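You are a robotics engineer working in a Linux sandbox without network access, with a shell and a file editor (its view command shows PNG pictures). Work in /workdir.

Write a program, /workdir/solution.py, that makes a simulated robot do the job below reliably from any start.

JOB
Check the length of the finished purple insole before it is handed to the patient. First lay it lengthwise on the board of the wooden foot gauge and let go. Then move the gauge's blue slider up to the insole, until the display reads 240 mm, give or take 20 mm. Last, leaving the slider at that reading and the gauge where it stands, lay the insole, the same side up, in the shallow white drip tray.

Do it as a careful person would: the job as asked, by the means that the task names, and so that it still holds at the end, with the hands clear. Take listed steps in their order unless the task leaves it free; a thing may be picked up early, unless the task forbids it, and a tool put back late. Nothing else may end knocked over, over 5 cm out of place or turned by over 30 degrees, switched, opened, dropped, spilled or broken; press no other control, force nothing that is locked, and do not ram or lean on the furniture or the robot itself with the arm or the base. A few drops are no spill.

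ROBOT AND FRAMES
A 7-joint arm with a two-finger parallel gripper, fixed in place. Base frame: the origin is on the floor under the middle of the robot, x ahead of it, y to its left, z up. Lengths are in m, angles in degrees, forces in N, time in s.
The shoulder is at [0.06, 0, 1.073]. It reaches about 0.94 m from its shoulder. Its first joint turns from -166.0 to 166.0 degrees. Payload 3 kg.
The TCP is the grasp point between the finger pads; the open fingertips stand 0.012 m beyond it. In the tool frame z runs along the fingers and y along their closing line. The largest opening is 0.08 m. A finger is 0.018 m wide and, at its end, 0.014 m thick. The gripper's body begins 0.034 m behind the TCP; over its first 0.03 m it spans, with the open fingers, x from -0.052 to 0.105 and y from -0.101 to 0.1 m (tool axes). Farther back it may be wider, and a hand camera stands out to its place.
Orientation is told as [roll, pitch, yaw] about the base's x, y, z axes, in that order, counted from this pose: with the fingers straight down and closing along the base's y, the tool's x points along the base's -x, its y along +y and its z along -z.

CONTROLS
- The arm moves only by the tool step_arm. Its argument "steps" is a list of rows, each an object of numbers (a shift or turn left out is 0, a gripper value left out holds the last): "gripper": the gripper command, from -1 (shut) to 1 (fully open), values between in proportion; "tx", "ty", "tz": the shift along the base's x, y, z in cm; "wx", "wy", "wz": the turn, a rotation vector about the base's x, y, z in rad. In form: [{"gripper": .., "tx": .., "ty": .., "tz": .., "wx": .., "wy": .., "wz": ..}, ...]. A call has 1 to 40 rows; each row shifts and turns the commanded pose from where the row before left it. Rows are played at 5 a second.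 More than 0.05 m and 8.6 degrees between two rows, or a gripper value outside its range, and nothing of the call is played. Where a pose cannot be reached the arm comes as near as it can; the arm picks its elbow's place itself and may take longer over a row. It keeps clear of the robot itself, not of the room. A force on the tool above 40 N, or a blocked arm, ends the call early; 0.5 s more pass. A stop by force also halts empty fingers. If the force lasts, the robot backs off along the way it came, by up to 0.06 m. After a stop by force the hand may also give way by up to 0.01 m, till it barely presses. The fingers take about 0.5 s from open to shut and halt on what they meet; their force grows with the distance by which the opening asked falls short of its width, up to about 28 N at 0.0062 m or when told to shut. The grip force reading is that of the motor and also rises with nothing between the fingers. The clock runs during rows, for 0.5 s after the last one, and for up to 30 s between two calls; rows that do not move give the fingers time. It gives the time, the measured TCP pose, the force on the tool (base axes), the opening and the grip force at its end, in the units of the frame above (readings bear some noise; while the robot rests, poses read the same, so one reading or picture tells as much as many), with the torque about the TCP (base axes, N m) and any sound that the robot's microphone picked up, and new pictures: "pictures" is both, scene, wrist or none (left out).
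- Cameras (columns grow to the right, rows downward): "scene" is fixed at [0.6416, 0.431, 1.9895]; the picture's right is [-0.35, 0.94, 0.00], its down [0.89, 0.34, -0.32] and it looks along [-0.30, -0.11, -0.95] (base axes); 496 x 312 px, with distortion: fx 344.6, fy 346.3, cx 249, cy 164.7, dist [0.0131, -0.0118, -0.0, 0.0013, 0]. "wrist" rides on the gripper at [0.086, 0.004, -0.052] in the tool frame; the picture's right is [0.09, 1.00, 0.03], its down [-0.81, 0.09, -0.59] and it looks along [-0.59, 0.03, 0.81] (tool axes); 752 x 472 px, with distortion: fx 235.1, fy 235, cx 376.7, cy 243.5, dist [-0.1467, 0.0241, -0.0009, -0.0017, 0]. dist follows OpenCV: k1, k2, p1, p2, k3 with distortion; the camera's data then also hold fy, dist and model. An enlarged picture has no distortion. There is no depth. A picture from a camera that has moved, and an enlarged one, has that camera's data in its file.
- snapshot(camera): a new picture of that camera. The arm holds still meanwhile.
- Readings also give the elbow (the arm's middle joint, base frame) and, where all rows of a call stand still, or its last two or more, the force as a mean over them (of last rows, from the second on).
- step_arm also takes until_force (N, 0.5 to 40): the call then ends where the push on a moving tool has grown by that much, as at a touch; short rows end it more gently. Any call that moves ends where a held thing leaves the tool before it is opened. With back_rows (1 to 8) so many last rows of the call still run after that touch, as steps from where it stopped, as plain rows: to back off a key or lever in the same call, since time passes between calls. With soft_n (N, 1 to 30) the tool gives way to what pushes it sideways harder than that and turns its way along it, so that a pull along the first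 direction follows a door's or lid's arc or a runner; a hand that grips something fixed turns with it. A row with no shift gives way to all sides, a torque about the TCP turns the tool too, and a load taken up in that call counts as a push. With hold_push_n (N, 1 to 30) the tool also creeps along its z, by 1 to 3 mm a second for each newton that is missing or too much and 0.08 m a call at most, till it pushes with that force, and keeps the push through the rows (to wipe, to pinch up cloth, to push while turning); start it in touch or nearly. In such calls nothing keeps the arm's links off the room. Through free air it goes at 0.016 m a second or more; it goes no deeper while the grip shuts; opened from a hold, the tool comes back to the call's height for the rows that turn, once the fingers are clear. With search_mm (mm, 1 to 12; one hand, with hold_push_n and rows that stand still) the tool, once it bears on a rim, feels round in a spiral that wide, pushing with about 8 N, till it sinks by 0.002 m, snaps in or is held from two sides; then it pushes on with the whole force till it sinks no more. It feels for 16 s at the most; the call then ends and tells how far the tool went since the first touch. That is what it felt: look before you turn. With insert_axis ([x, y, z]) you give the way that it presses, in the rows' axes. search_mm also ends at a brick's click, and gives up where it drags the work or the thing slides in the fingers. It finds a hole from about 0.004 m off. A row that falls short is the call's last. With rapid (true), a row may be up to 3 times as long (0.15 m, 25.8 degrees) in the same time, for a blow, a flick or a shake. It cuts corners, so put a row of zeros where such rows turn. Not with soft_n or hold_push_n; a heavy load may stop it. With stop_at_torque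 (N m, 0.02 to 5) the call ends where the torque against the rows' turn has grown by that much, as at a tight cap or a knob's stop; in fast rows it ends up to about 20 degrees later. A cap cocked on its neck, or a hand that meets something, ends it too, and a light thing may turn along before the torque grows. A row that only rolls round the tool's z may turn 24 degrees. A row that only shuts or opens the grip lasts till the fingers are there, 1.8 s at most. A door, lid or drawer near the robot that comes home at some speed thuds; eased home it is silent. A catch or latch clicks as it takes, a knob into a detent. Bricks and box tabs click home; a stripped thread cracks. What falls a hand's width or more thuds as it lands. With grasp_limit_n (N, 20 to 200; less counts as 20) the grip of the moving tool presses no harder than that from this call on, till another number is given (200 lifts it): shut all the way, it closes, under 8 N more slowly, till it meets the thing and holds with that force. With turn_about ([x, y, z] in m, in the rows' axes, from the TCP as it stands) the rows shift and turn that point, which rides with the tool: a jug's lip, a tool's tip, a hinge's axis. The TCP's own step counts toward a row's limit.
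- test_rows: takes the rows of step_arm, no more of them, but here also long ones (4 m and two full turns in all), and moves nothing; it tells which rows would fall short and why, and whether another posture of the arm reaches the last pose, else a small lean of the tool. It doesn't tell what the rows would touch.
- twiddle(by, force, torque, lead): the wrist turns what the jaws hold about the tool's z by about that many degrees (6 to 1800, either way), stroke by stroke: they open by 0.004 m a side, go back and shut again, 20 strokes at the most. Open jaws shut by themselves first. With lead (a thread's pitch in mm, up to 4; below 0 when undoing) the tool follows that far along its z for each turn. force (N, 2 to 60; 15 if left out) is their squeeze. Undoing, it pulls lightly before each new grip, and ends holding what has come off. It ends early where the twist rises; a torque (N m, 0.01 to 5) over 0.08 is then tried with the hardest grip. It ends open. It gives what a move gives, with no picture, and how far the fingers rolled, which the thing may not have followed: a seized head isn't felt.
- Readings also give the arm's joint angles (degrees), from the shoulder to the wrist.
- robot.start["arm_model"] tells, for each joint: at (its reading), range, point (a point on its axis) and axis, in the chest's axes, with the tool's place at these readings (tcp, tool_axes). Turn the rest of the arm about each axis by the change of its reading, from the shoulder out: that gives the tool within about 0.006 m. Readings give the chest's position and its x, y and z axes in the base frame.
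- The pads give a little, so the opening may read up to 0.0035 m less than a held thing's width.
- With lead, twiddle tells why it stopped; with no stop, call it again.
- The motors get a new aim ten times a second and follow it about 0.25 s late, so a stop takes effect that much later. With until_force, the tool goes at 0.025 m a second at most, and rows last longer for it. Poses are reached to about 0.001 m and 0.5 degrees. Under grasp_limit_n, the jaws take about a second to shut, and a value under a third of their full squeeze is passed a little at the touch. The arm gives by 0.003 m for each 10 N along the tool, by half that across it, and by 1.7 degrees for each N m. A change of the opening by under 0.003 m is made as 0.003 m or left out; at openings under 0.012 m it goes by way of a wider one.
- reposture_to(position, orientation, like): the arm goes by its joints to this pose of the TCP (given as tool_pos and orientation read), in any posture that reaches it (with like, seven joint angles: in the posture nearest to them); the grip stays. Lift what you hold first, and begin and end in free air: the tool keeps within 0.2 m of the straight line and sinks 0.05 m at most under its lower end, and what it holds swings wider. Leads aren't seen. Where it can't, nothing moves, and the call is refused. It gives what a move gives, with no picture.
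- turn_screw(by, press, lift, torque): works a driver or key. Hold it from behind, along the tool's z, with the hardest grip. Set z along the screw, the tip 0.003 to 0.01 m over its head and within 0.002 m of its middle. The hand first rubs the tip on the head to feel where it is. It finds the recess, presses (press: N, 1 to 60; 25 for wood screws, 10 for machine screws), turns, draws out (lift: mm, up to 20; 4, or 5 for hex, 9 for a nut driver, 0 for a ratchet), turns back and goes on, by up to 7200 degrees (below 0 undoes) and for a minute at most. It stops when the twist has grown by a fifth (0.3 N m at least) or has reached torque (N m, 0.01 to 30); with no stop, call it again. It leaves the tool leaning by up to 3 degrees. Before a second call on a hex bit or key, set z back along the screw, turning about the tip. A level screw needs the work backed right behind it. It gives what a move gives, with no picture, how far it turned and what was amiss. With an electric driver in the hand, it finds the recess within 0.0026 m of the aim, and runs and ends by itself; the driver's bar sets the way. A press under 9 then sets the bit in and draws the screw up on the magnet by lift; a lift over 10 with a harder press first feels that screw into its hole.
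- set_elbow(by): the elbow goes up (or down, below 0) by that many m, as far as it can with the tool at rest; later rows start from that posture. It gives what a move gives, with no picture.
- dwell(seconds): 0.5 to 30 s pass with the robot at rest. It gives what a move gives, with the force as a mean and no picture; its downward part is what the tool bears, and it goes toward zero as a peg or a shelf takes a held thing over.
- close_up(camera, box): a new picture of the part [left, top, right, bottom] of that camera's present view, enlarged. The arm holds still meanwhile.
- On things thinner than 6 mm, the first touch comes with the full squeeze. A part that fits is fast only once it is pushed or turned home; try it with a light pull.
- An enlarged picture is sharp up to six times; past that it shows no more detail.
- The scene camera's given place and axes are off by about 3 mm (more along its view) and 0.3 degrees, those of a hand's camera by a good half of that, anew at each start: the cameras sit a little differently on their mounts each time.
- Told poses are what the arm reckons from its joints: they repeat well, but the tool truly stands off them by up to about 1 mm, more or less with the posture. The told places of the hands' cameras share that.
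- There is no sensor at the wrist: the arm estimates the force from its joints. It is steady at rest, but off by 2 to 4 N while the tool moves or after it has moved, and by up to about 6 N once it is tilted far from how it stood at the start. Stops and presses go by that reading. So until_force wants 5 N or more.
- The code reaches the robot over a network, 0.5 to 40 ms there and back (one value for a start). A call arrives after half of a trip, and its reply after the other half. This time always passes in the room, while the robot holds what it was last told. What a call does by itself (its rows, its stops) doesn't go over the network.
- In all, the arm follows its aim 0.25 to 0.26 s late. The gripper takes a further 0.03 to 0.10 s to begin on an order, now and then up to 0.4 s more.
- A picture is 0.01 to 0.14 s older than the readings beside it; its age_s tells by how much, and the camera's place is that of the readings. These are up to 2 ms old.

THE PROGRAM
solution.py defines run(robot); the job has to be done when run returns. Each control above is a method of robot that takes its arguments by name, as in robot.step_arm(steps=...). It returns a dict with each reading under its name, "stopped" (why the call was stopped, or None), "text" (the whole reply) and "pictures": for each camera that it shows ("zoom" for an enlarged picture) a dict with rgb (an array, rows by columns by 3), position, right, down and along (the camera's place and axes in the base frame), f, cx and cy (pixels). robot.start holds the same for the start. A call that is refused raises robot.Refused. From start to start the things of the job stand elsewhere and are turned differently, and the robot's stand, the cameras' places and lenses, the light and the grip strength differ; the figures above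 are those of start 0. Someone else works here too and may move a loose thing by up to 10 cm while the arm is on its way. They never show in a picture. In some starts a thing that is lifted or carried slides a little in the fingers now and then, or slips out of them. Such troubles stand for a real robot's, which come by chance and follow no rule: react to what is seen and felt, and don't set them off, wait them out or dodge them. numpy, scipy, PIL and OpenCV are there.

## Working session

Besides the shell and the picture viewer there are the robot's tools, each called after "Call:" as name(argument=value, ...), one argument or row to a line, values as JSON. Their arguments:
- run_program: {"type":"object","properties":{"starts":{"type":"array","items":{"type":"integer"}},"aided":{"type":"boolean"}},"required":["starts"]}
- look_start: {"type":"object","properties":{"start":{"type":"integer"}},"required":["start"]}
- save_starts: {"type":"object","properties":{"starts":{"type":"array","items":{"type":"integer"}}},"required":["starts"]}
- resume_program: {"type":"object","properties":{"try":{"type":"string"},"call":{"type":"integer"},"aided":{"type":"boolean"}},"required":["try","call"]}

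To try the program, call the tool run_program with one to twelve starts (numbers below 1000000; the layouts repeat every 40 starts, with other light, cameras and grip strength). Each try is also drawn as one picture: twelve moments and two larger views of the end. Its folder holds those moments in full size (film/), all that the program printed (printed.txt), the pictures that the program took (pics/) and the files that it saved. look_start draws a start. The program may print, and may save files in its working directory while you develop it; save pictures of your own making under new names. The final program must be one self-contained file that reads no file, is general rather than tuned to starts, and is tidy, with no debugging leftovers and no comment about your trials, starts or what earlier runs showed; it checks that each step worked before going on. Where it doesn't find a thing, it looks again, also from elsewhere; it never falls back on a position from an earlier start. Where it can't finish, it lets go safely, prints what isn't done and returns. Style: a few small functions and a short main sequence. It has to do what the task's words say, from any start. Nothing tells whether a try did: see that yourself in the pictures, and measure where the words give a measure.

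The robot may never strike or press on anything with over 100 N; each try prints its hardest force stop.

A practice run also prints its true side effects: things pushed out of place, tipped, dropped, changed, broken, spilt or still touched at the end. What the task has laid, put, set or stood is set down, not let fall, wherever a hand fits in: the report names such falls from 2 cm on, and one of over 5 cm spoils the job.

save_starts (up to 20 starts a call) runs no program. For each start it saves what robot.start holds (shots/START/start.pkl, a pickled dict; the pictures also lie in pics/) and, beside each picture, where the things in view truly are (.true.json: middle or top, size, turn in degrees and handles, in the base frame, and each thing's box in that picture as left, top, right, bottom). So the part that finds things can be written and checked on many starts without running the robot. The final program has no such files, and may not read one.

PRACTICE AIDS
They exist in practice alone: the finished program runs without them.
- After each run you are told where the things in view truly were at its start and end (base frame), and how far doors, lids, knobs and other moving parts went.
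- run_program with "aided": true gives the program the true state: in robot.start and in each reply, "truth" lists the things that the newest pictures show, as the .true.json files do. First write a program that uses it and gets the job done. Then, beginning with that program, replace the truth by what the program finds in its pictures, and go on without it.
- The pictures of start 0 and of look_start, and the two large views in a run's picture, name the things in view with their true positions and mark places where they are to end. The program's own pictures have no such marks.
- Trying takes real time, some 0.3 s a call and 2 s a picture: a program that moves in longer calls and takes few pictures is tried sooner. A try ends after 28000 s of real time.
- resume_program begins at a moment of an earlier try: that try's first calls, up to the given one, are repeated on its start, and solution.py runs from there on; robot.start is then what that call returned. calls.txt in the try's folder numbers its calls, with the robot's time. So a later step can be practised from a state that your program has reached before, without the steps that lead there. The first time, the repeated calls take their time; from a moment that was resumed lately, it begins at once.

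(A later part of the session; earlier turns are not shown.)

Call:
run_program(
  starts=[391717,28348,473482,543905,217605,191048,345853,85446,435040,395066,790578,768350],
  aided=false,
)

```text
start 391717: the program ran to its end; ended at 384 s after 214 calls; force stops 1, the hardest at 40 N; side effects: none; picture: runs/025_start391717/film.png
truly, at the start (base frame, m): finished insole middle [0.43, 0.242, 0.937], turned -46.0 degrees; foot gauge board top [0.232, 0.525, 0.942], turned -46.0 degrees; foot gauge slider middle [0.35, 0.415, 0.961], slid to 0.0 (shut 0.0, open 0.13); drip mat top [0.696, 0.122, 0.932], turned 44.0 degrees; pot autoclave latch middle [0.234, 0.719, 1.27], turned to 0.0 degrees (shut 0.0, open 90.0); foot gauge middle [0.229, 0.507, 0.958], turned -46.0 degrees; air pump power switch middle [0.407, 0.631, 0.99], turned to -10.0 degrees (shut -10.0, open 10.0); air pump middle [0.373, 0.654, 0.965], turned -46.0 degrees; pot autoclave start button middle [0.085, 0.669, 0.968], slid to -0.0 (shut 0.0, open 0.003)
truly, at the end (base frame, m): finished insole middle [0.694, 0.124, 0.941], turned -112.0 degrees; foot gauge board top [0.233, 0.525, 0.942], turned -46.0 degrees; foot gauge slider middle [0.314, 0.452, 0.961], slid to 0.0516 (shut 0.0, open 0.13); drip mat top [0.696, 0.122, 0.932], turned 44.0 degrees; foot gauge middle [0.229, 0.508, 0.958], turned -46.0 degrees; air pump power switch middle [0.407, 0.631, 0.99], turned to -10.0 degrees (shut -10.0, open 10.0); air pump middle [0.373, 0.654, 0.965], turned -46.0 degrees; pot autoclave start button middle [0.085, 0.669, 0.968], slid to -0.0 (shut 0.0, open 0.003); air pump cord middle [0.453, 0.69, 0.939]; pot autoclave cord middle [0.356, 0.8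, 0.981]; air pump plug middle [0.413, 0.823, 1.028], turned -46.0 degrees; pot autoclave middle [0.116, 0.824, 1.081], turned -42.0 degrees; hot tap middle [0.61, 0.54, 0.965], turned to 0.0 degrees (shut 0.0, open 120.0)
truly, parts that move: foot gauge slider slides from 0 (shut) to 130 (open) mm: 0 at the start, 0 to 51.6 on the way, 51.6 at the end; pot autoclave latch turns from 0 (shut) to 90 (open) degrees: 0 at the start, 0 to 0 on the way, 0 at the end; air pump power switch turns from -10 (shut) to 10 (open) degrees: -10 at the start, -10 to -10 on the way, -10 at the end; pot autoclave start button slides from 0 (shut) to 3 (open) mm: -0 at the start, -0 to -0 on the way, -0 at the end; hot tap turns from 0 (shut) to 120 (open) degrees: 0 at the start, 0 to 0 on the way, 0 at the end; pot autoclave lid turns from 0 (shut) to 95 (open) degrees: -0 at the start, -0 to -0 on the way, -0 at the end; cold tap turns from 0 (shut) to 120 (open) degrees: 0 at the start, 0 to 0 on the way, 0 at the end; drawer unit top drawer slides from 0 (shut) to 280 (open) mm: 0 at the start, 0 to 0 on the way, 0 at the end
Trouble: stopped in row 7: the held thing left the tool; the commanded pose is now the measured one
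Trouble: there is no room for the fingers beside the insole
Done: the gauge reads 239 mm and the insole lies in the tray.

start 28348: the program ran to its end; ended at 183 s after 112 calls; force stops 0; side effects: none; picture: runs/025_start28348/film.png
truly, at the start (base frame, m): finished insole middle [0.364, 0.286, 0.929], turned 141.0 degrees; foot gauge board top [0.182, 0.544, 0.935], turned -44.0 degrees; foot gauge slider middle [0.303, 0.438, 0.953], slid to 0.0 (shut 0.0, open 0.13); drip mat top [0.657, 0.155, 0.925], turned 46.0 degrees; foot gauge middle [0.179, 0.526, 0.951], turned -44.0 degrees; pot autoclave latch middle [0.178, 0.738, 1.263], turned to 0.0 degrees (shut 0.0, open 90.0); air pump power switch middle [0.354, 0.656, 0.983], turned to -10.0 degrees (shut -10.0, open 10.0); air pump middle [0.319, 0.677, 0.957], turned -44.0 degrees; pot autoclave start button middle [0.03, 0.684, 0.961], slid to -0.0 (shut 0.0, open 0.003)
truly, at the end (base frame, m): finished insole middle [0.656, 0.16, 0.933], turned -111.0 degrees; foot gauge board top [0.182, 0.544, 0.935], turned -44.0 degrees; foot gauge slider middle [0.265, 0.473, 0.953], slid to 0.0516 (shut 0.0, open 0.13); drip mat top [0.658, 0.155, 0.925], turned 46.0 degrees; foot gauge middle [0.179, 0.526, 0.951], turned -44.0 degrees; air pump power switch middle [0.354, 0.656, 0.983], turned to -10.0 degrees (shut -10.0, open 10.0); air pump middle [0.319, 0.677, 0.957], turned -44.0 degrees; pot autoclave start button middle [0.03, 0.684, 0.961], slid to -0.0 (shut 0.0, open 0.003); pot autoclave latch middle [0.178, 0.738, 1.263], turned to 0.0 degrees (shut 0.0, open 90.0); air pump cord middle [0.398, 0.716, 0.931]; pot autoclave cord middle [0.298, 0.823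, 0.973]; pot autoclave plug middle [0.354, 0.848, 1.121], turned -44.0 degrees; air pump plug middle [0.354, 0.848, 1.021], turned -44.0 degrees; pot autoclave middle [0.057, 0.84, 1.074], turned -40.0 degrees; hot tap middle [0.559, 0.57, 0.957], turned to 0.0 degrees (shut 0.0, open 120.0); pot autoclave lid middle [0.045, 0.849, 1.238], turned to -0.0 degrees (shut 0.0, open 95.0)
truly, parts that move: foot gauge slider slides from 0 (shut) to 130 (open) mm: 0 at the start, 0 to 51.8 on the way, 51.6 at the end; pot autoclave latch turns from 0 (shut) to 90 (open) degrees: 0 at the start, 0 to 0 on the way, 0 at the end; air pump power switch turns from -10 (shut) to 10 (open) degrees: -10 at the start, -10 to -10 on the way, -10 at the end; pot autoclave start button slides from 0 (shut) to 3 (open) mm: -0 at the start, -0 to -0 on the way, -0 at the end; pot autoclave lid turns from 0 (shut) to 95 (open) degrees: -0 at the start, -0 to -0 on the way, -0 at the end; hot tap turns from 0 (shut) to 120 (open) degrees: 0 at the start, 0 to 0 on the way, 0 at the end; cold tap turns from 0 (shut) to 120 (open) degrees: 0 at the start, 0 to 0 on the way, 0 at the end; drawer unit top drawer slides from 0 (shut) to 280 (open) mm: 0 at the start, 0 to 0 on the way, 0 at the end
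Done: the gauge reads 239 mm and the insole lies in the tray.

start 473482: the program ran to its end; ended at 177 s after 113 calls; force stops 0; side effects: none; picture: runs/025_start473482/film.png
truly, at the start (base frame, m): finished insole middle [0.43, 0.376, 0.943], turned -43.0 degrees; foot gauge board top [0.219, 0.649, 0.948], turned -43.0 degrees; foot gauge slider middle [0.342, 0.544, 0.967], slid to 0.0 (shut 0.0, open 0.13); drip mat top [0.668, 0.264, 0.938], turned 32.0 degrees; foot gauge middle [0.216, 0.631, 0.964], turned -43.0 degrees; air pump power switch middle [0.389, 0.763, 0.996], turned to -10.0 degrees (shut -10.0, open 10.0); pot autoclave latch middle [0.212, 0.843, 1.276], turned to 0.0 degrees (shut 0.0, open 90.0); air pump middle [0.354, 0.784, 0.971], turned -43.0 degrees
truly, at the end (base frame, m): finished insole middle [0.667, 0.268, 0.947], turned -124.0 degrees; foot gauge board top [0.219, 0.648, 0.948], turned -43.0 degrees; foot gauge slider middle [0.305, 0.578, 0.967], slid to 0.0501 (shut 0.0, open 0.13); drip mat top [0.668, 0.264, 0.938], turned 32.0 degrees; foot gauge middle [0.216, 0.63, 0.964], turned -43.0 degrees; air pump power switch middle [0.389, 0.763, 0.996], turned to -10.0 degrees (shut -10.0, open 10.0); air pump middle [0.354, 0.784, 0.971], turned -43.0 degrees; pot autoclave start button middle [0.065, 0.786, 0.974], slid to -0.0 (shut 0.0, open 0.003); pot autoclave latch middle [0.212, 0.843, 1.276], turned to 0.0 degrees (shut 0.0, open 90.0); air pump cord middle [0.432, 0.824, 0.945]; pot autoclave cord middle [0.33, 0.929, 0.987]; pot autoclave plug middle [0.386, 0.955, 1.135], turned -43.0 degrees; air pump plug middle [0.386, 0.955, 1.034], turned -43.0 degrees; pot autoclave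 middle [0.089, 0.942, 1.087], turned -39.0 degrees; hot tap middle [0.595, 0.681, 0.971], turned to 0.0 degrees (shut 0.0, open 120.0); pot autoclave lid middle [0.077, 0.951, 1.252], turned to -0.0 degrees (shut 0.0, open 95.0)
truly, parts that move: foot gauge slider slides from 0 (shut) to 130 (open) mm: 0 at the start, 0 to 50.3 on the way, 50.1 at the end; air pump power switch turns from -10 (shut) to 10 (open) degrees: -10 at the start, -10 to -10 on the way, -10 at the end; pot autoclave latch turns from 0 (shut) to 90 (open) degrees: 0 at the start, 0 to 0 on the way, 0 at the end; pot autoclave start button slides from 0 (shut) to 3 (open) mm: -0 at the start, -0 to -0 on the way, -0 at the end; pot autoclave lid turns from 0 (shut) to 95 (open) degrees: -0 at the start, -0 to -0 on the way, -0 at the end; pot autoclave vent knob turns from 0 (shut) to 90 (open) degrees: 0 at the start, 0 to 0 on the way, 0 at the end; hot tap turns from 0 (shut) to 120 (open) degrees: 0 at the start, 0 to 0 on the way, 0 at the end; cold tap turns from 0 (shut) to 120 (open) degrees: 0 at the start, 0 to 0 on the way, 0 at the end
Done: the gauge reads 240 mm and the insole lies in the tray.

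start 543905: the program ran to its end; ended at 175 s after 112 calls; force stops 0; side effects: none; picture: runs/025_start543905/film.png
truly, at the start (base frame, m): finished insole middle [0.507, 0.293, 0.934], turned -48.0 degrees; foot gauge board top [0.319, 0.582, 0.939], turned -48.0 degrees; foot gauge slider middle [0.433, 0.468, 0.958], slid to 0.0 (shut 0.0, open 0.13); drip mat top [0.778, 0.154, 0.929], turned -137.0 degrees; foot gauge middle [0.314, 0.565, 0.955], turned -48.0 degrees; pot autoclave start button middle [0.176, 0.731, 0.965], slid to -0.0 (shut 0.0, open 0.003); pot autoclave latch middle [0.327, 0.776, 1.267], turned to 0.0 degrees (shut 0.0, open 90.0); pot autoclave lid middle [0.201, 0.895, 1.243], turned to -0.0 degrees (shut 0.0, open 95.0)
truly, at the end (base frame, m): finished insole middle [0.776, 0.158, 0.938], turned -114.0 degrees; foot gauge board top [0.319, 0.582, 0.939], turned -47.0 degrees; foot gauge slider middle [0.399, 0.506, 0.958], slid to 0.0507 (shut 0.0, open 0.13); drip mat top [0.778, 0.154, 0.929], turned -137.0 degrees; foot gauge middle [0.315, 0.565, 0.955], turned -47.0 degrees; air pump power switch middle [0.497, 0.683, 0.987], turned to -10.0 degrees (shut -10.0, open 10.0); air pump middle [0.464, 0.707, 0.962], turned -48.0 degrees; pot autoclave start button middle [0.176, 0.731, 0.965], slid to -0.0 (shut 0.0, open 0.003); pot autoclave latch middle [0.327, 0.776, 1.267], turned to 0.0 degrees (shut 0.0, open 90.0); air pump cord middle [0.545, 0.74, 0.936]; pot autoclave cord middle [0.452, 0.853, 0.978]; pot autoclave plug middle [0.51, 0.875, 1.126], turned -48.0 degrees; air pump plug middle [0.51, 0.875, 1.025], turned -48.0 degrees; pot autoclave middle [0.212, 0.885, 1.078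], turned -44.0 degrees; hot tap middle [0.696, 0.584, 0.962], turned to 0.0 degrees (shut 0.0, open 120.0); pot autoclave lid middle [0.201, 0.895, 1.243], turned to -0.0 degrees (shut 0.0, open 95.0)
truly, parts that move: foot gauge slider slides from 0 (shut) to 130 (open) mm: 0 at the start, 0 to 50.7 on the way, 50.7 at the end; pot autoclave start button slides from 0 (shut) to 3 (open) mm: -0 at the start, -0 to -0 on the way, -0 at the end; pot autoclave latch turns from 0 (shut) to 90 (open) degrees: 0 at the start, 0 to 0 on the way, 0 at the end; pot autoclave lid turns from 0 (shut) to 95 (open) degrees: -0 at the start, -0 to -0 on the way, -0 at the end; air pump power switch turns from -10 (shut) to 10 (open) degrees: -10 at the start, -10 to -10 on the way, -10 at the end; hot tap turns from 0 (shut) to 120 (open) degrees: 0 at the start, 0 to 0 on the way, 0 at the end; cold tap turns from 0 (shut) to 120 (open) degrees: 0 at the start, 0 to 0 on the way, 0 at the end; drawer unit top drawer slides from 0 (shut) to 280 (open) mm: 0 at the start, 0 to 0 on the way, 0 at the end
Done: the gauge reads 240 mm and the insole lies in the tray.

start 217605: the program ran to its end; ended at 187 s after 113 calls; force stops 0; side effects: none; picture: runs/025_start217605/film.png
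truly, at the start (base frame, m): finished insole middle [0.5, 0.287, 0.934], turned 142.0 degrees; foot gauge board top [0.258, 0.565, 0.939], turned -41.0 degrees; foot gauge slider middle [0.384, 0.464, 0.958], slid to 0.0 (shut 0.0, open 0.13); drip mat top [0.751, 0.199, 0.929], turned 49.0 degrees; foot gauge middle [0.256, 0.547, 0.955], turned -41.0 degrees; pot autoclave start button middle [0.1, 0.698, 0.965], slid to -0.0 (shut 0.0, open 0.003); pot autoclave latch middle [0.245, 0.759, 1.267], turned to 0.0 degrees (shut 0.0, open 90.0); pot autoclave lid middle [0.107, 0.863, 1.243], turned to -0.0 degrees (shut 0.0, open 95.0); pot autoclave middle [0.119, 0.855, 1.078], turned -37.0 degrees
truly, at the end (base frame, m): finished insole middle [0.747, 0.202, 0.938], turned -107.0 degrees; foot gauge board top [0.258, 0.565, 0.939], turned -41.0 degrees; foot gauge slider middle [0.345, 0.498, 0.958], slid to 0.0513 (shut 0.0, open 0.13); drip mat top [0.747, 0.2, 0.929], turned 49.0 degrees; foot gauge middle [0.256, 0.547, 0.955], turned -41.0 degrees; air pump power switch middle [0.424, 0.685, 0.987], turned to -10.0 degrees (shut -10.0, open 10.0); air pump middle [0.389, 0.704, 0.962], turned -41.0 degrees; pot autoclave start button middle [0.1, 0.698, 0.965], slid to -0.0 (shut 0.0, open 0.003); pot autoclave latch middle [0.245, 0.759, 1.267], turned to 0.0 degrees (shut 0.0, open 90.0); air pump cord middle [0.466, 0.746, 0.936]; pot autoclave cord middle [0.361, 0.849, 0.978]; pot autoclave plug middle [0.416, 0.876, 1.125], turned -41.0 degrees; air pump plug middle [0.416, 0.876, 1.025], turned -41.0 degrees; pot autoclave middle [0.119, 0.855, 1.078], turned -37.0 degrees; hot tap middle [0.633, 0.608, 0.961], turned to 0.0 degrees (shut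 0.0, open 120.0); pot autoclave lid middle [0.107, 0.863, 1.243], turned to -0.0 degrees (shut 0.0, open 95.0)
truly, parts that move: foot gauge slider slides from 0 (shut) to 130 (open) mm: 0 at the start, 0 to 51.5 on the way, 51.3 at the end; pot autoclave start button slides from 0 (shut) to 3 (open) mm: -0 at the start, -0 to -0 on the way, -0 at the end; pot autoclave latch turns from 0 (shut) to 90 (open) degrees: 0 at the start, 0 to 0 on the way, 0 at the end; pot autoclave lid turns from 0 (shut) to 95 (open) degrees: -0 at the start, -0 to -0 on the way, -0 at the end; air pump power switch turns from -10 (shut) to 10 (open) degrees: -10 at the start, -10 to -10 on the way, -10 at the end; hot tap turns from 0 (shut) to 120 (open) degrees: 0 at the start, 0 to 0 on the way, 0 at the end; pot autoclave vent knob turns from 0 (shut) to 90 (open) degrees: 0 at the start, 0 to 0 on the way, 0 at the end; cold tap turns from 0 (shut) to 120 (open) degrees: 0 at the start, 0 to 0 on the way, 0 at the end
Done: the gauge reads 239 mm and the insole lies in the tray.

start 191048: the program ran to its end; ended at 152 s after 95 calls; force stops 0; side effects: none; picture: runs/025_start191048/film.png
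truly, at the start (base frame, m): finished insole middle [0.317, 0.306, 0.934], turned 140.0 degrees; foot gauge board top [0.114, 0.558, 0.94], turned -40.0 degrees; foot gauge slider middle [0.242, 0.461, 0.958], slid to 0.0 (shut 0.0, open 0.13); drip mat top [0.615, 0.204, 0.93], turned 50.0 degrees; cotton jar lid middle [0.668, 0.407, 1.056], turned -40.0 degrees; hot tap middle [0.488, 0.611, 0.962], turned to 0.0 degrees (shut 0.0, open 120.0); cotton jar middle [0.668, 0.407, 0.997], turned -40.0 degrees; cold tap middle [0.616, 0.504, 0.962], turned to 0.0 degrees (shut 0.0, open 120.0); air pump power switch middle [0.277, 0.682, 0.988], turned to -10.0 degrees (shut -10.0, open 10.0); drip tray middle [0.615, 0.204, 0.93], turned 50.0 degrees; foot gauge middle [0.112, 0.541, 0.956], turned -40.0 degrees; towel dispenser cover middle [0.714, 0.406, 1.398], turned to -0.0 degrees (shut 0.0, open 92.0); air pump middle [0.241, 0.701, 0.962], turned -40.0 degrees
truly, at the end (base frame, m): finished insole middle [0.612, 0.206, 0.938], turned -106.0 degrees; foot gauge board top [0.114, 0.559, 0.94], turned -40.0 degrees; foot gauge slider middle [0.204, 0.493, 0.958], slid to 0.0502 (shut 0.0, open 0.13); drip mat top [0.615, 0.204, 0.93], turned 50.0 degrees; foot gauge middle [0.112, 0.541, 0.956], turned -40.0 degrees; air pump power switch middle [0.277, 0.682, 0.988], turned to -10.0 degrees (shut -10.0, open 10.0); air pump middle [0.241, 0.701, 0.962], turned -40.0 degrees; pot autoclave start button middle [-0.048, 0.688, 0.966], slid to -0.0 (shut 0.0, open 0.003); air pump cord middle [0.317, 0.745, 0.936]; pot autoclave cord middle [0.21, 0.845, 0.978]; air pump plug middle [0.264, 0.874, 1.026], turned -40.0 degrees; pot autoclave middle [-0.032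, 0.845, 1.079], turned -36.0 degrees; hot tap middle [0.488, 0.611, 0.962], turned to 0.0 degrees (shut 0.0, open 120.0)
truly, parts that move: foot gauge slider slides from 0 (shut) to 130 (open) mm: 0 at the start, 0 to 50.3 on the way, 50.2 at the end; hot tap turns from 0 (shut) to 120 (open) degrees: 0 at the start, 0 to 0 on the way, 0 at the end; cold tap turns from 0 (shut) to 120 (open) degrees: 0 at the start, 0 to 0 on the way, 0 at the end; air pump power switch turns from -10 (shut) to 10 (open) degrees: -10 at the start, -10 to -10 on the way, -10 at the end; towel dispenser cover turns from 0 (shut) to 92 (open) degrees: -0 at the start, -0 to -0 on the way, -0 at the end; pot autoclave start button slides from 0 (shut) to 3 (open) mm: -0 at the start, -0 to -0 on the way, -0 at the end; pot autoclave lid turns from 0 (shut) to 95 (open) degrees: -0 at the start, -0 to -0 on the way, -0 at the end; drawer unit top drawer slides from 0 (shut) to 280 (open) mm: 0 at the start, 0 to 0 on the way, 0 at the end
Done: the gauge reads 240 mm and the insole lies in the tray.

start 345853: the program ran to its end; ended at 325 s after 185 calls; force stops 0; side effects: none; picture: runs/025_start345853/film.png
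truly, at the start (base frame, m): finished insole middle [0.494, 0.25, 0.94], turned 133.0 degrees; foot gauge board top [0.278, 0.566, 0.946], turned -47.0 degrees; foot gauge slider middle [0.393, 0.453, 0.964], slid to 0.0 (shut 0.0, open 0.13); drip mat top [0.732, 0.153, 0.936], turned 43.0 degrees; drip tray middle [0.732, 0.153, 0.936], turned 43.0 degrees; cotton jar lid middle [0.809, 0.348, 1.062], turned -47.0 degrees; towel dispenser cover middle [0.855, 0.341, 1.405], turned to -0.0 degrees (shut 0.0, open 92.0); cotton jar middle [0.809, 0.348, 1.003], turned -47.0 degrees
truly, at the end (base frame, m): finished insole middle [0.729, 0.155, 0.944], turned -114.0 degrees; foot gauge board top [0.278, 0.567, 0.946], turned -47.0 degrees; foot gauge slider middle [0.357, 0.492, 0.964], slid to 0.0518 (shut 0.0, open 0.13); drip mat top [0.732, 0.153, 0.936], turned 43.0 degrees; foot gauge middle [0.274, 0.55, 0.962], turned -47.0 degrees; air pump power switch middle [0.455, 0.669, 0.994], turned to -10.0 degrees (shut -10.0, open 10.0); air pump middle [0.422, 0.692, 0.968], turned -47.0 degrees; pot autoclave start button middle [0.133, 0.714, 0.972], slid to -0.0 (shut 0.0, open 0.003); air pump cord middle [0.503, 0.726, 0.942]; pot autoclave cord middle [0.408, 0.838, 0.984]; air pump plug middle [0.466, 0.86, 1.032], turned -47.0 degrees; pot autoclave middle [0.168, 0.868, 1.085], turned -43.0 degrees; hot tap middle [0.655, 0.572, 0.968], turned to 0.0 degrees (shut 0.0, open 120.0)
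truly, parts that move: foot gauge slider slides from 0 (shut) to 130 (open) mm: 0 at the start, 0 to 52.1 on the way, 51.8 at the end; towel dispenser cover turns from 0 (shut) to 92 (open) degrees: -0 at the start, -0 to -0 on the way, -0 at the end; air pump power switch turns from -10 (shut) to 10 (open) degrees: -10 at the start, -10 to -10 on the way, -10 at the end; hot tap turns from 0 (shut) to 120 (open) degrees: 0 at the start, 0 to 0 on the way, 0 at the end; pot autoclave start button slides from 0 (shut) to 3 (open) mm: -0 at the start, -0 to -0 on the way, -0 at the end; pot autoclave lid turns from 0 (shut) to 95 (open) degrees: -0 at the start, -0 to -0 on the way, -0 at the end; cold tap turns from 0 (shut) to 120 (open) degrees: 0 at the start, 0 to 0 on the way, 0 at the end; drawer unit top drawer slides from 0 (shut) to 280 (open) mm: 0 at the start, 0 to 0 on the way, 0 at the end
Trouble: the insole slipped out
Trouble: stopped in row 6: the held thing left the tool; the commanded pose is now the measured one
Trouble: stopped in row 5: the held thing left the tool; the commanded pose is now the measured one
Done: the gauge reads 239 mm and the insole lies in the tray.

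start 85446: the program ran to its end; ended at 180 s after 112 calls; force stops 0; side effects: none; picture: runs/025_start85446/film.png
truly, at the start (base frame, m): finished insole middle [0.499, 0.154, 0.948], turned -51.0 degrees; foot gauge board top [0.329, 0.454, 0.954], turned -51.0 degrees; foot gauge slider middle [0.435, 0.333, 0.972], slid to 0.0 (shut 0.0, open 0.13); drip mat top [0.737, -0.009, 0.944], turned 46.0 degrees; drip tray middle [0.737, -0.009, 0.944], turned 46.0 degrees
truly, at the end (base frame, m): finished insole middle [0.733, -0.008, 0.952], turned -110.0 degrees; foot gauge board top [0.329, 0.453, 0.954], turned -51.0 degrees; foot gauge slider middle [0.403, 0.372, 0.972], slid to 0.0511 (shut 0.0, open 0.13); drip mat top [0.737, -0.009, 0.944], turned 46.0 degrees; foot gauge middle [0.323, 0.436, 0.97], turned -51.0 degrees; air pump power switch middle [0.513, 0.543, 1.002], turned to -10.0 degrees (shut -10.0, open 10.0); air pump middle [0.481, 0.569, 0.976], turned -51.0 degrees; pot autoclave start button middle [0.195, 0.611, 0.98], slid to -0.0 (shut 0.0, open 0.003); pot autoclave latch middle [0.348, 0.647, 1.282], turned to 0.0 degrees (shut 0.0, open 90.0); air pump cord middle [0.564, 0.598, 0.95]; pot autoclave cord middle [0.478, 0.716, 0.992]; pot autoclave plug middle [0.537, 0.734, 1.14], turned -51.0 degrees; air pump plug middle [0.537, 0.734, 1.04], turned -51.0 degrees; pot autoclave middle [0.24, 0.762, 1.093], turned -47.0 degrees; hot tap middle [0.705, 0.433, 0.976], turned to 0.0 degrees (shut 0.0, open 120.0); pot autoclave lid middle [0.23, 0.773, 1.257], turned to -0.0 degrees (shut 0.0, open 95.0)
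truly, parts that move: foot gauge slider slides from 0 (shut) to 130 (open) mm: 0 at the start, 0 to 51.2 on the way, 51.1 at the end; pot autoclave latch turns from 0 (shut) to 90 (open) degrees: 0 at the start, 0 to 0 on the way, 0 at the end; air pump power switch turns from -10 (shut) to 10 (open) degrees: -10 at the start, -10 to -10 on the way, -10 at the end; pot autoclave start button slides from 0 (shut) to 3 (open) mm: -0 at the start, -0 to -0 on the way, -0 at the end; pot autoclave lid turns from 0 (shut) to 95 (open) degrees: -0 at the start, -0 to -0 on the way, -0 at the end; pot autoclave vent knob turns from 0 (shut) to 90 (open) degrees: 0 at the start, 0 to 0 on the way, 0 at the end; hot tap turns from 0 (shut) to 120 (open) degrees: 0 at the start, 0 to 0 on the way, 0 at the end; cold tap turns from 0 (shut) to 120 (open) degrees: 0 at the start, 0 to 0 on the way, 0 at the end
Done: the gauge reads 239 mm and the insole lies in the tray.

start 435040: the program ran to its end; ended at 175 s after 112 calls; force stops 0; side effects: none; picture: runs/025_start435040/film.png
truly, at the start (base frame, m): finished insole middle [0.368, 0.304, 0.939], turned -46.0 degrees; foot gauge board top [0.171, 0.587, 0.944], turned -46.0 degrees; foot gauge slider middle [0.289, 0.477, 0.963], slid to 0.0 (shut 0.0, open 0.13); drip mat top [0.595, 0.186, 0.934], turned 38.0 degrees; pot autoclave latch middle [0.174, 0.781, 1.272], turned to 0.0 degrees (shut 0.0, open 90.0); foot gauge middle [0.168, 0.569, 0.96], turned -46.0 degrees; pot autoclave start button middle [0.024, 0.732, 0.97], slid to -0.0 (shut 0.0, open 0.003); pot autoclave lid middle [0.044, 0.896, 1.248], turned to -0.0 degrees (shut 0.0, open 95.0); pot autoclave vent knob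 middle [0.05, 0.892, 1.302], turned to 0.0 degrees (shut 0.0, open 90.0)
truly, at the end (base frame, m): finished insole middle [0.592, 0.189, 0.943], turned -119.0 degrees; foot gauge board top [0.171, 0.587, 0.944], turned -46.0 degrees; foot gauge slider middle [0.253, 0.513, 0.963], slid to 0.0506 (shut 0.0, open 0.13); drip mat top [0.595, 0.186, 0.934], turned 38.0 degrees; foot gauge middle [0.168, 0.57, 0.96], turned -46.0 degrees; air pump power switch middle [0.347, 0.693, 0.992], turned to -10.0 degrees (shut -10.0, open 10.0); air pump middle [0.312, 0.716, 0.967], turned -46.0 degrees; pot autoclave start button middle [0.024, 0.732, 0.97], slid to -0.0 (shut 0.0, open 0.003); pot autoclave latch middle [0.174, 0.781, 1.272], turned to 0.0 degrees (shut 0.0, open 90.0); air pump cord middle [0.393, 0.752, 0.941]; pot autoclave cord middle [0.296, 0.862, 0.983]; pot autoclave plug middle [0.353, 0.885, 1.13], turned -46.0 degrees; air pump plug middle [0.353, 0.885, 1.03], turned -46.0 degrees; pot autoclave middle [0.055, 0.887, 1.083], turned -42.0 degrees; hot tap middle [0.548, 0.601, 0.967], turned to 0.0 degrees (shut 0.0, open 120.0); pot autoclave lid middle [0.044, 0.896, 1.248], turned to -0.0 degrees (shut 0.0, open 95.0)
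truly, parts that move: foot gauge slider slides from 0 (shut) to 130 (open) mm: 0 at the start, 0 to 50.6 on the way, 50.6 at the end; pot autoclave latch turns from 0 (shut) to 90 (open) degrees: 0 at the start, 0 to 0 on the way, 0 at the end; pot autoclave start button slides from 0 (shut) to 3 (open) mm: -0 at the start, -0 to -0 on the way, -0 at the end; pot autoclave lid turns from 0 (shut) to 95 (open) degrees: -0 at the start, -0 to -0 on the way, -0 at the end; pot autoclave vent knob turns from 0 (shut) to 90 (open) degrees: 0 at the start, 0 to 0 on the way, 0 at the end; air pump power switch turns from -10 (shut) to 10 (open) degrees: -10 at the start, -10 to -10 on the way, -10 at the end; hot tap turns from 0 (shut) to 120 (open) degrees: 0 at the start, 0 to 0 on the way, 0 at the end; cold tap turns from 0 (shut) to 120 (open) degrees: 0 at the start, 0 to 0 on the way, 0 at the end
Done: the gauge reads 240 mm and the insole lies in the tray.

start 395066: the program ran to its end; ended at 154 s after 96 calls; force stops 1, the hardest at 40 N; side effects: none; picture: runs/025_start395066/film.png
truly, at the start (base frame, m): finished insole middle [0.447, 0.225, 0.947], turned 133.0 degrees; foot gauge board top [0.242, 0.47, 0.953], turned -40.0 degrees; foot gauge slider middle [0.37, 0.372, 0.971], slid to 0.0 (shut 0.0, open 0.13); drip mat top [0.742, 0.114, 0.943], turned 50.0 degrees; drip tray middle [0.742, 0.114, 0.943], turned 50.0 degrees
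truly, at the end (base frame, m): finished insole middle [0.737, 0.116, 0.951], turned -106.0 degrees; foot gauge board top [0.242, 0.47, 0.953], turned -40.0 degrees; foot gauge slider middle [0.329, 0.405, 0.971], slid to 0.0523 (shut 0.0, open 0.13); drip mat top [0.742, 0.114, 0.943], turned 50.0 degrees; foot gauge middle [0.24, 0.452, 0.969], turned -40.0 degrees; air pump power switch middle [0.406, 0.593, 1.001], turned to -10.0 degrees (shut -10.0, open 10.0); air pump middle [0.37, 0.612, 0.975], turned -40.0 degrees; pot autoclave start button middle [0.081, 0.6, 0.979], slid to -0.0 (shut 0.0, open 0.003); pot autoclave latch middle [0.225, 0.664, 1.281], turned to 0.0 degrees (shut 0.0, open 90.0); air pump cord middle [0.446, 0.656, 0.949]; pot autoclave cord middle [0.339, 0.756, 0.991]; pot autoclave plug middle [0.394, 0.785, 1.139], turned -40.0 degrees; air pump plug middle [0.394, 0.785, 1.039], turned -40.0 degrees; pot autoclave middle [0.098, 0.757, 1.092], turned -36.0 degrees; hot tap middle [0.616, 0.521, 0.975], turned to 0.0 degrees (shut 0.0, open 120.0); pot autoclave lid middle [0.085, 0.766, 1.256], turned to -0.0 degrees (shut 0.0, open 95.0)
truly, parts that move: foot gauge slider slides from 0 (shut) to 130 (open) mm: 0 at the start, 0 to 52.3 on the way, 52.3 at the end; pot autoclave latch turns from 0 (shut) to 90 (open) degrees: 0 at the start, 0 to 0 on the way, 0 at the end; air pump power switch turns from -10 (shut) to 10 (open) degrees: -10 at the start, -10 to -10 on the way, -10 at the end; pot autoclave start button slides from 0 (shut) to 3 (open) mm: -0 at the start, -0 to -0 on the way, -0 at the end; pot autoclave lid turns from 0 (shut) to 95 (open) degrees: -0 at the start, -0 to -0 on the way, -0 at the end; hot tap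 turns from 0 (shut) to 120 (open) degrees: 0 at the start, 0 to 0 on the way, 0 at the end; pot autoclave vent knob turns from 0 (shut) to 90 (open) degrees: 0 at the start, 0 to 0 on the way, 0 at the end; cold tap turns from 0 (shut) to 120 (open) degrees: 0 at the start, 0 to 0 on the way, 0 at the end
Done: the gauge reads 238 mm and the insole lies in the tray.

start 790578: the program ran to its end; ended at 177 s after 112 calls; force stops 0; side effects: none; picture: runs/025_start790578/film.png
truly, at the start (base frame, m): finished insole middle [0.521, 0.135, 0.948], turned -52.0 degrees; foot gauge board top [0.308, 0.469, 0.953], turned -51.0 degrees; foot gauge slider middle [0.415, 0.349, 0.972], slid to 0.0 (shut 0.0, open 0.13); drip mat top [0.735, 0.028, 0.943], turned 39.0 degrees; pot autoclave latch middle [0.326, 0.662, 1.281], turned to 0.0 degrees (shut 0.0, open 90.0); foot gauge middle [0.302, 0.451, 0.969], turned -51.0 degrees; pot autoclave start button middle [0.173, 0.625, 0.979], slid to -0.0 (shut 0.0, open 0.003); pot autoclave lid middle [0.206, 0.787, 1.257], turned to -0.0 degrees (shut 0.0, open 95.0); air pump power switch middle [0.491, 0.56, 1.001], turned to -10.0 degrees (shut -10.0, open 10.0); air pump middle [0.459, 0.585, 0.976], turned -51.0 degrees; pot autoclave vent knob middle [0.212, 0.782, 1.311], turned to 0.0 degrees (shut 0.0, open 90.0); pot autoclave middle [0.217, 0.777, 1.092], turned -47.0 degrees; pot autoclave plug middle [0.514, 0.751, 1.139], turned -51.0 degrees; pot autoclave cord middle [0.455, 0.732, 0.992]; air pump plug middle [0.514, 0.751, 1.039], turned -51.0 degrees; air pump cord middle [0.542, 0.614, 0.95]
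truly, at the end (base frame, m): finished insole middle [0.73, 0.032, 0.952], turned -116.0 degrees; foot gauge board top [0.307, 0.468, 0.953], turned -51.0 degrees; foot gauge slider middle [0.383, 0.387, 0.972], slid to 0.0503 (shut 0.0, open 0.13); drip mat top [0.731, 0.032, 0.943], turned 40.0 degrees; foot gauge middle [0.302, 0.451, 0.969], turned -51.0 degrees; air pump power switch middle [0.491, 0.56, 1.001], turned to -10.0 degrees (shut -10.0, open 10.0); air pump middle [0.459, 0.585, 0.976], turned -51.0 degrees; pot autoclave start button middle [0.173, 0.625, 0.979], slid to -0.0 (shut 0.0, open 0.003); pot autoclave latch middle [0.326, 0.662, 1.281], turned to 0.0 degrees (shut 0.0, open 90.0); air pump cord middle [0.542, 0.614, 0.95]; pot autoclave cord middle [0.455, 0.732, 0.992]; pot autoclave plug middle [0.514, 0.751, 1.139], turned -51.0 degrees; air pump plug middle [0.514, 0.751, 1.039], turned -51.0 degrees; pot autoclave middle [0.217, 0.777, 1.092], turned -47.0 degrees; hot tap middle [0.685, 0.451, 0.975], turned to 0.0 degrees (shut 0.0, open 120.0); pot autoclave lid middle [0.206, 0.787, 1.257], turned to -0.0 degrees (shut 0.0, open 95.0)
truly, parts that move: foot gauge slider slides from 0 (shut) to 130 (open) mm: 0 at the start, 0 to 50.4 on the way, 50.3 at the end; pot autoclave latch turns from 0 (shut) to 90 (open) degrees: 0 at the start, 0 to 0 on the way, 0 at the end; pot autoclave start button slides from 0 (shut) to 3 (open) mm: -0 at the start, -0 to -0 on the way, -0 at the end; pot autoclave lid turns from 0 (shut) to 95 (open) degrees: -0 at the start, -0 to -0 on the way, -0 at the end; air pump power switch turns from -10 (shut) to 10 (open) degrees: -10 at the start, -10 to -10 on the way, -10 at the end; pot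 autoclave vent knob turns from 0 (shut) to 90 (open) degrees: 0 at the start, 0 to 0 on the way, 0 at the end; hot tap turns from 0 (shut) to 120 (open) degrees: 0 at the start, 0 to 0 on the way, 0 at the end; cold tap turns from 0 (shut) to 120 (open) degrees: 0 at the start, 0 to 0 on the way, 0 at the end
Done: the gauge reads 240 mm and the insole lies in the tray.

start 768350: the program ran to its end; ended at 181 s after 111 calls; force stops 0; side effects: none; picture: runs/025_start768350/film.png
truly, at the start (base frame, m): finished insole middle [0.504, 0.258, 0.939], turned -48.0 degrees; foot gauge board top [0.283, 0.537, 0.944], turned -43.0 degrees; foot gauge slider middle [0.405, 0.433, 0.963], slid to 0.0 (shut 0.0, open 0.13); drip mat top [0.764, 0.157, 0.934], turned 47.0 degrees; pot autoclave latch middle [0.275, 0.731, 1.272], turned to 0.0 degrees (shut 0.0, open 90.0); pot autoclave lid middle [0.14, 0.84, 1.247], turned to -0.0 degrees (shut 0.0, open 95.0); pot autoclave start button middle [0.128, 0.675, 0.97], slid to -0.0 (shut 0.0, open 0.003); foot gauge middle [0.28, 0.52, 0.96], turned -43.0 degrees; pot autoclave middle [0.152, 0.831, 1.083], turned -39.0 degrees; air pump power switch middle [0.452, 0.652, 0.992], turned to -10.0 degrees (shut -10.0, open 10.0); air pump middle [0.417, 0.673, 0.967], turned -43.0 degrees; pot autoclave plug middle [0.449, 0.844, 1.13], turned -43.0 degrees
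truly, at the end (base frame, m): finished insole middle [0.761, 0.157, 0.943], turned -110.0 degrees; foot gauge board top [0.283, 0.537, 0.944], turned -43.0 degrees; foot gauge slider middle [0.368, 0.467, 0.963], slid to 0.0504 (shut 0.0, open 0.13); drip mat top [0.764, 0.157, 0.934], turned 47.0 degrees; foot gauge middle [0.28, 0.519, 0.96], turned -43.0 degrees; air pump power switch middle [0.452, 0.652, 0.992], turned to -10.0 degrees (shut -10.0, open 10.0); air pump middle [0.417, 0.673, 0.967], turned -43.0 degrees; pot autoclave start button middle [0.128, 0.675, 0.97], slid to -0.0 (shut 0.0, open 0.003); pot autoclave latch middle [0.275, 0.731, 1.272], turned to 0.0 degrees (shut 0.0, open 90.0); air pump cord middle [0.496, 0.713, 0.941]; pot autoclave cord middle [0.394, 0.818, 0.983]; pot autoclave plug middle [0.449, 0.844, 1.13], turned -43.0 degrees; air pump plug middle [0.449, 0.844, 1.03], turned -43.0 degrees; pot autoclave middle [0.152, 0.831, 1.083], turned -39.0 degrees; hot tap middle [0.659, 0.57, 0.966], turned to 0.0 degrees (shut 0.0, open 120.0); pot autoclave lid middle [0.14, 0.84, 1.247], turned to -0.0 degrees (shut 0.0, open 95.0)
truly, parts that move: foot gauge slider slides from 0 (shut) to 130 (open) mm: 0 at the start, 0 to 50.5 on the way, 50.4 at the end; pot autoclave latch turns from 0 (shut) to 90 (open) degrees: 0 at the start, 0 to 0 on the way, 0 at the end; pot autoclave lid turns from 0 (shut) to 95 (open) degrees: -0 at the start, -0 to -0 on the way, -0 at the end; pot autoclave start button slides from 0 (shut) to 3 (open) mm: -0 at the start, -0 to -0 on the way, -0 at the end; air pump power switch turns from -10 (shut) to 10 (open) degrees: -10 at the start, -10 to -10 on the way, -10 at the end; hot tap turns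 from 0 (shut) to 120 (open) degrees: 0 at the start, 0 to 0 on the way, 0 at the end; cold tap turns from 0 (shut) to 120 (open) degrees: 0 at the start, 0 to 0 on the way, 0 at the end; drawer unit top drawer slides from 0 (shut) to 280 (open) mm: 0 at the start, 0 to 0 on the way, 0 at the end
Done: the gauge reads 240 mm and the insole lies in the tray.
```

```bash
cd /workdir && cmp solution.py dev/sol.py && echo same && wc -l solution.py && ls runs | tail -30 && ls runs/025_start345853 && ls dev
```

```text
same
701 solution.py
019_start268511
019_start379264
019_start411164
019_start502395
019_start706878
019_start820234
019_start888540
019_start905289
024_start103
024_start111
024_start260779
024_start31
024_start44
024_start57
024_start64
024_start65
024_start70
024_start84
025_start191048
025_start217605
025_start28348
025_start345853
025_start391717
025_start395066
025_start435040
025_start473482
025_start543905
025_start768350
025_start790578
025_start85446
calls.txt
film
film.png
pics
printed.txt
solution.py
a.png
armlib.py
b.png
c.png
cal.npy
cal2.py
cal_g.py
cal_i.py
chk.py
chw.py
common.py
core.py
data.py
dr
e20.py
e21.py
e22.py
e23.py
e24.py
ed.py
gr.py
gset.py
lg
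m1.py
m2.py
m3.py
m4.py
mk.py
mkx.py
ov.py
ov2.py
sc0.png
sc1.png
sc2.png
sc3.png
show.py
sm.py
sol.py
sol_aslant.py
sol_straight.py
sol_v019.py
sol_v024.py
sol_v1.py
sol_v11.py
sol_v12.py
t1.py
t2.py
t3.py
t4.py
t5.py
t6.py
t7.py
t8.py
t9.py
trayset.py
traytry.py
traytry2.py
wr0.png
wr1.png
wr2.png
wr3.png
wrap.py
x1.py
```

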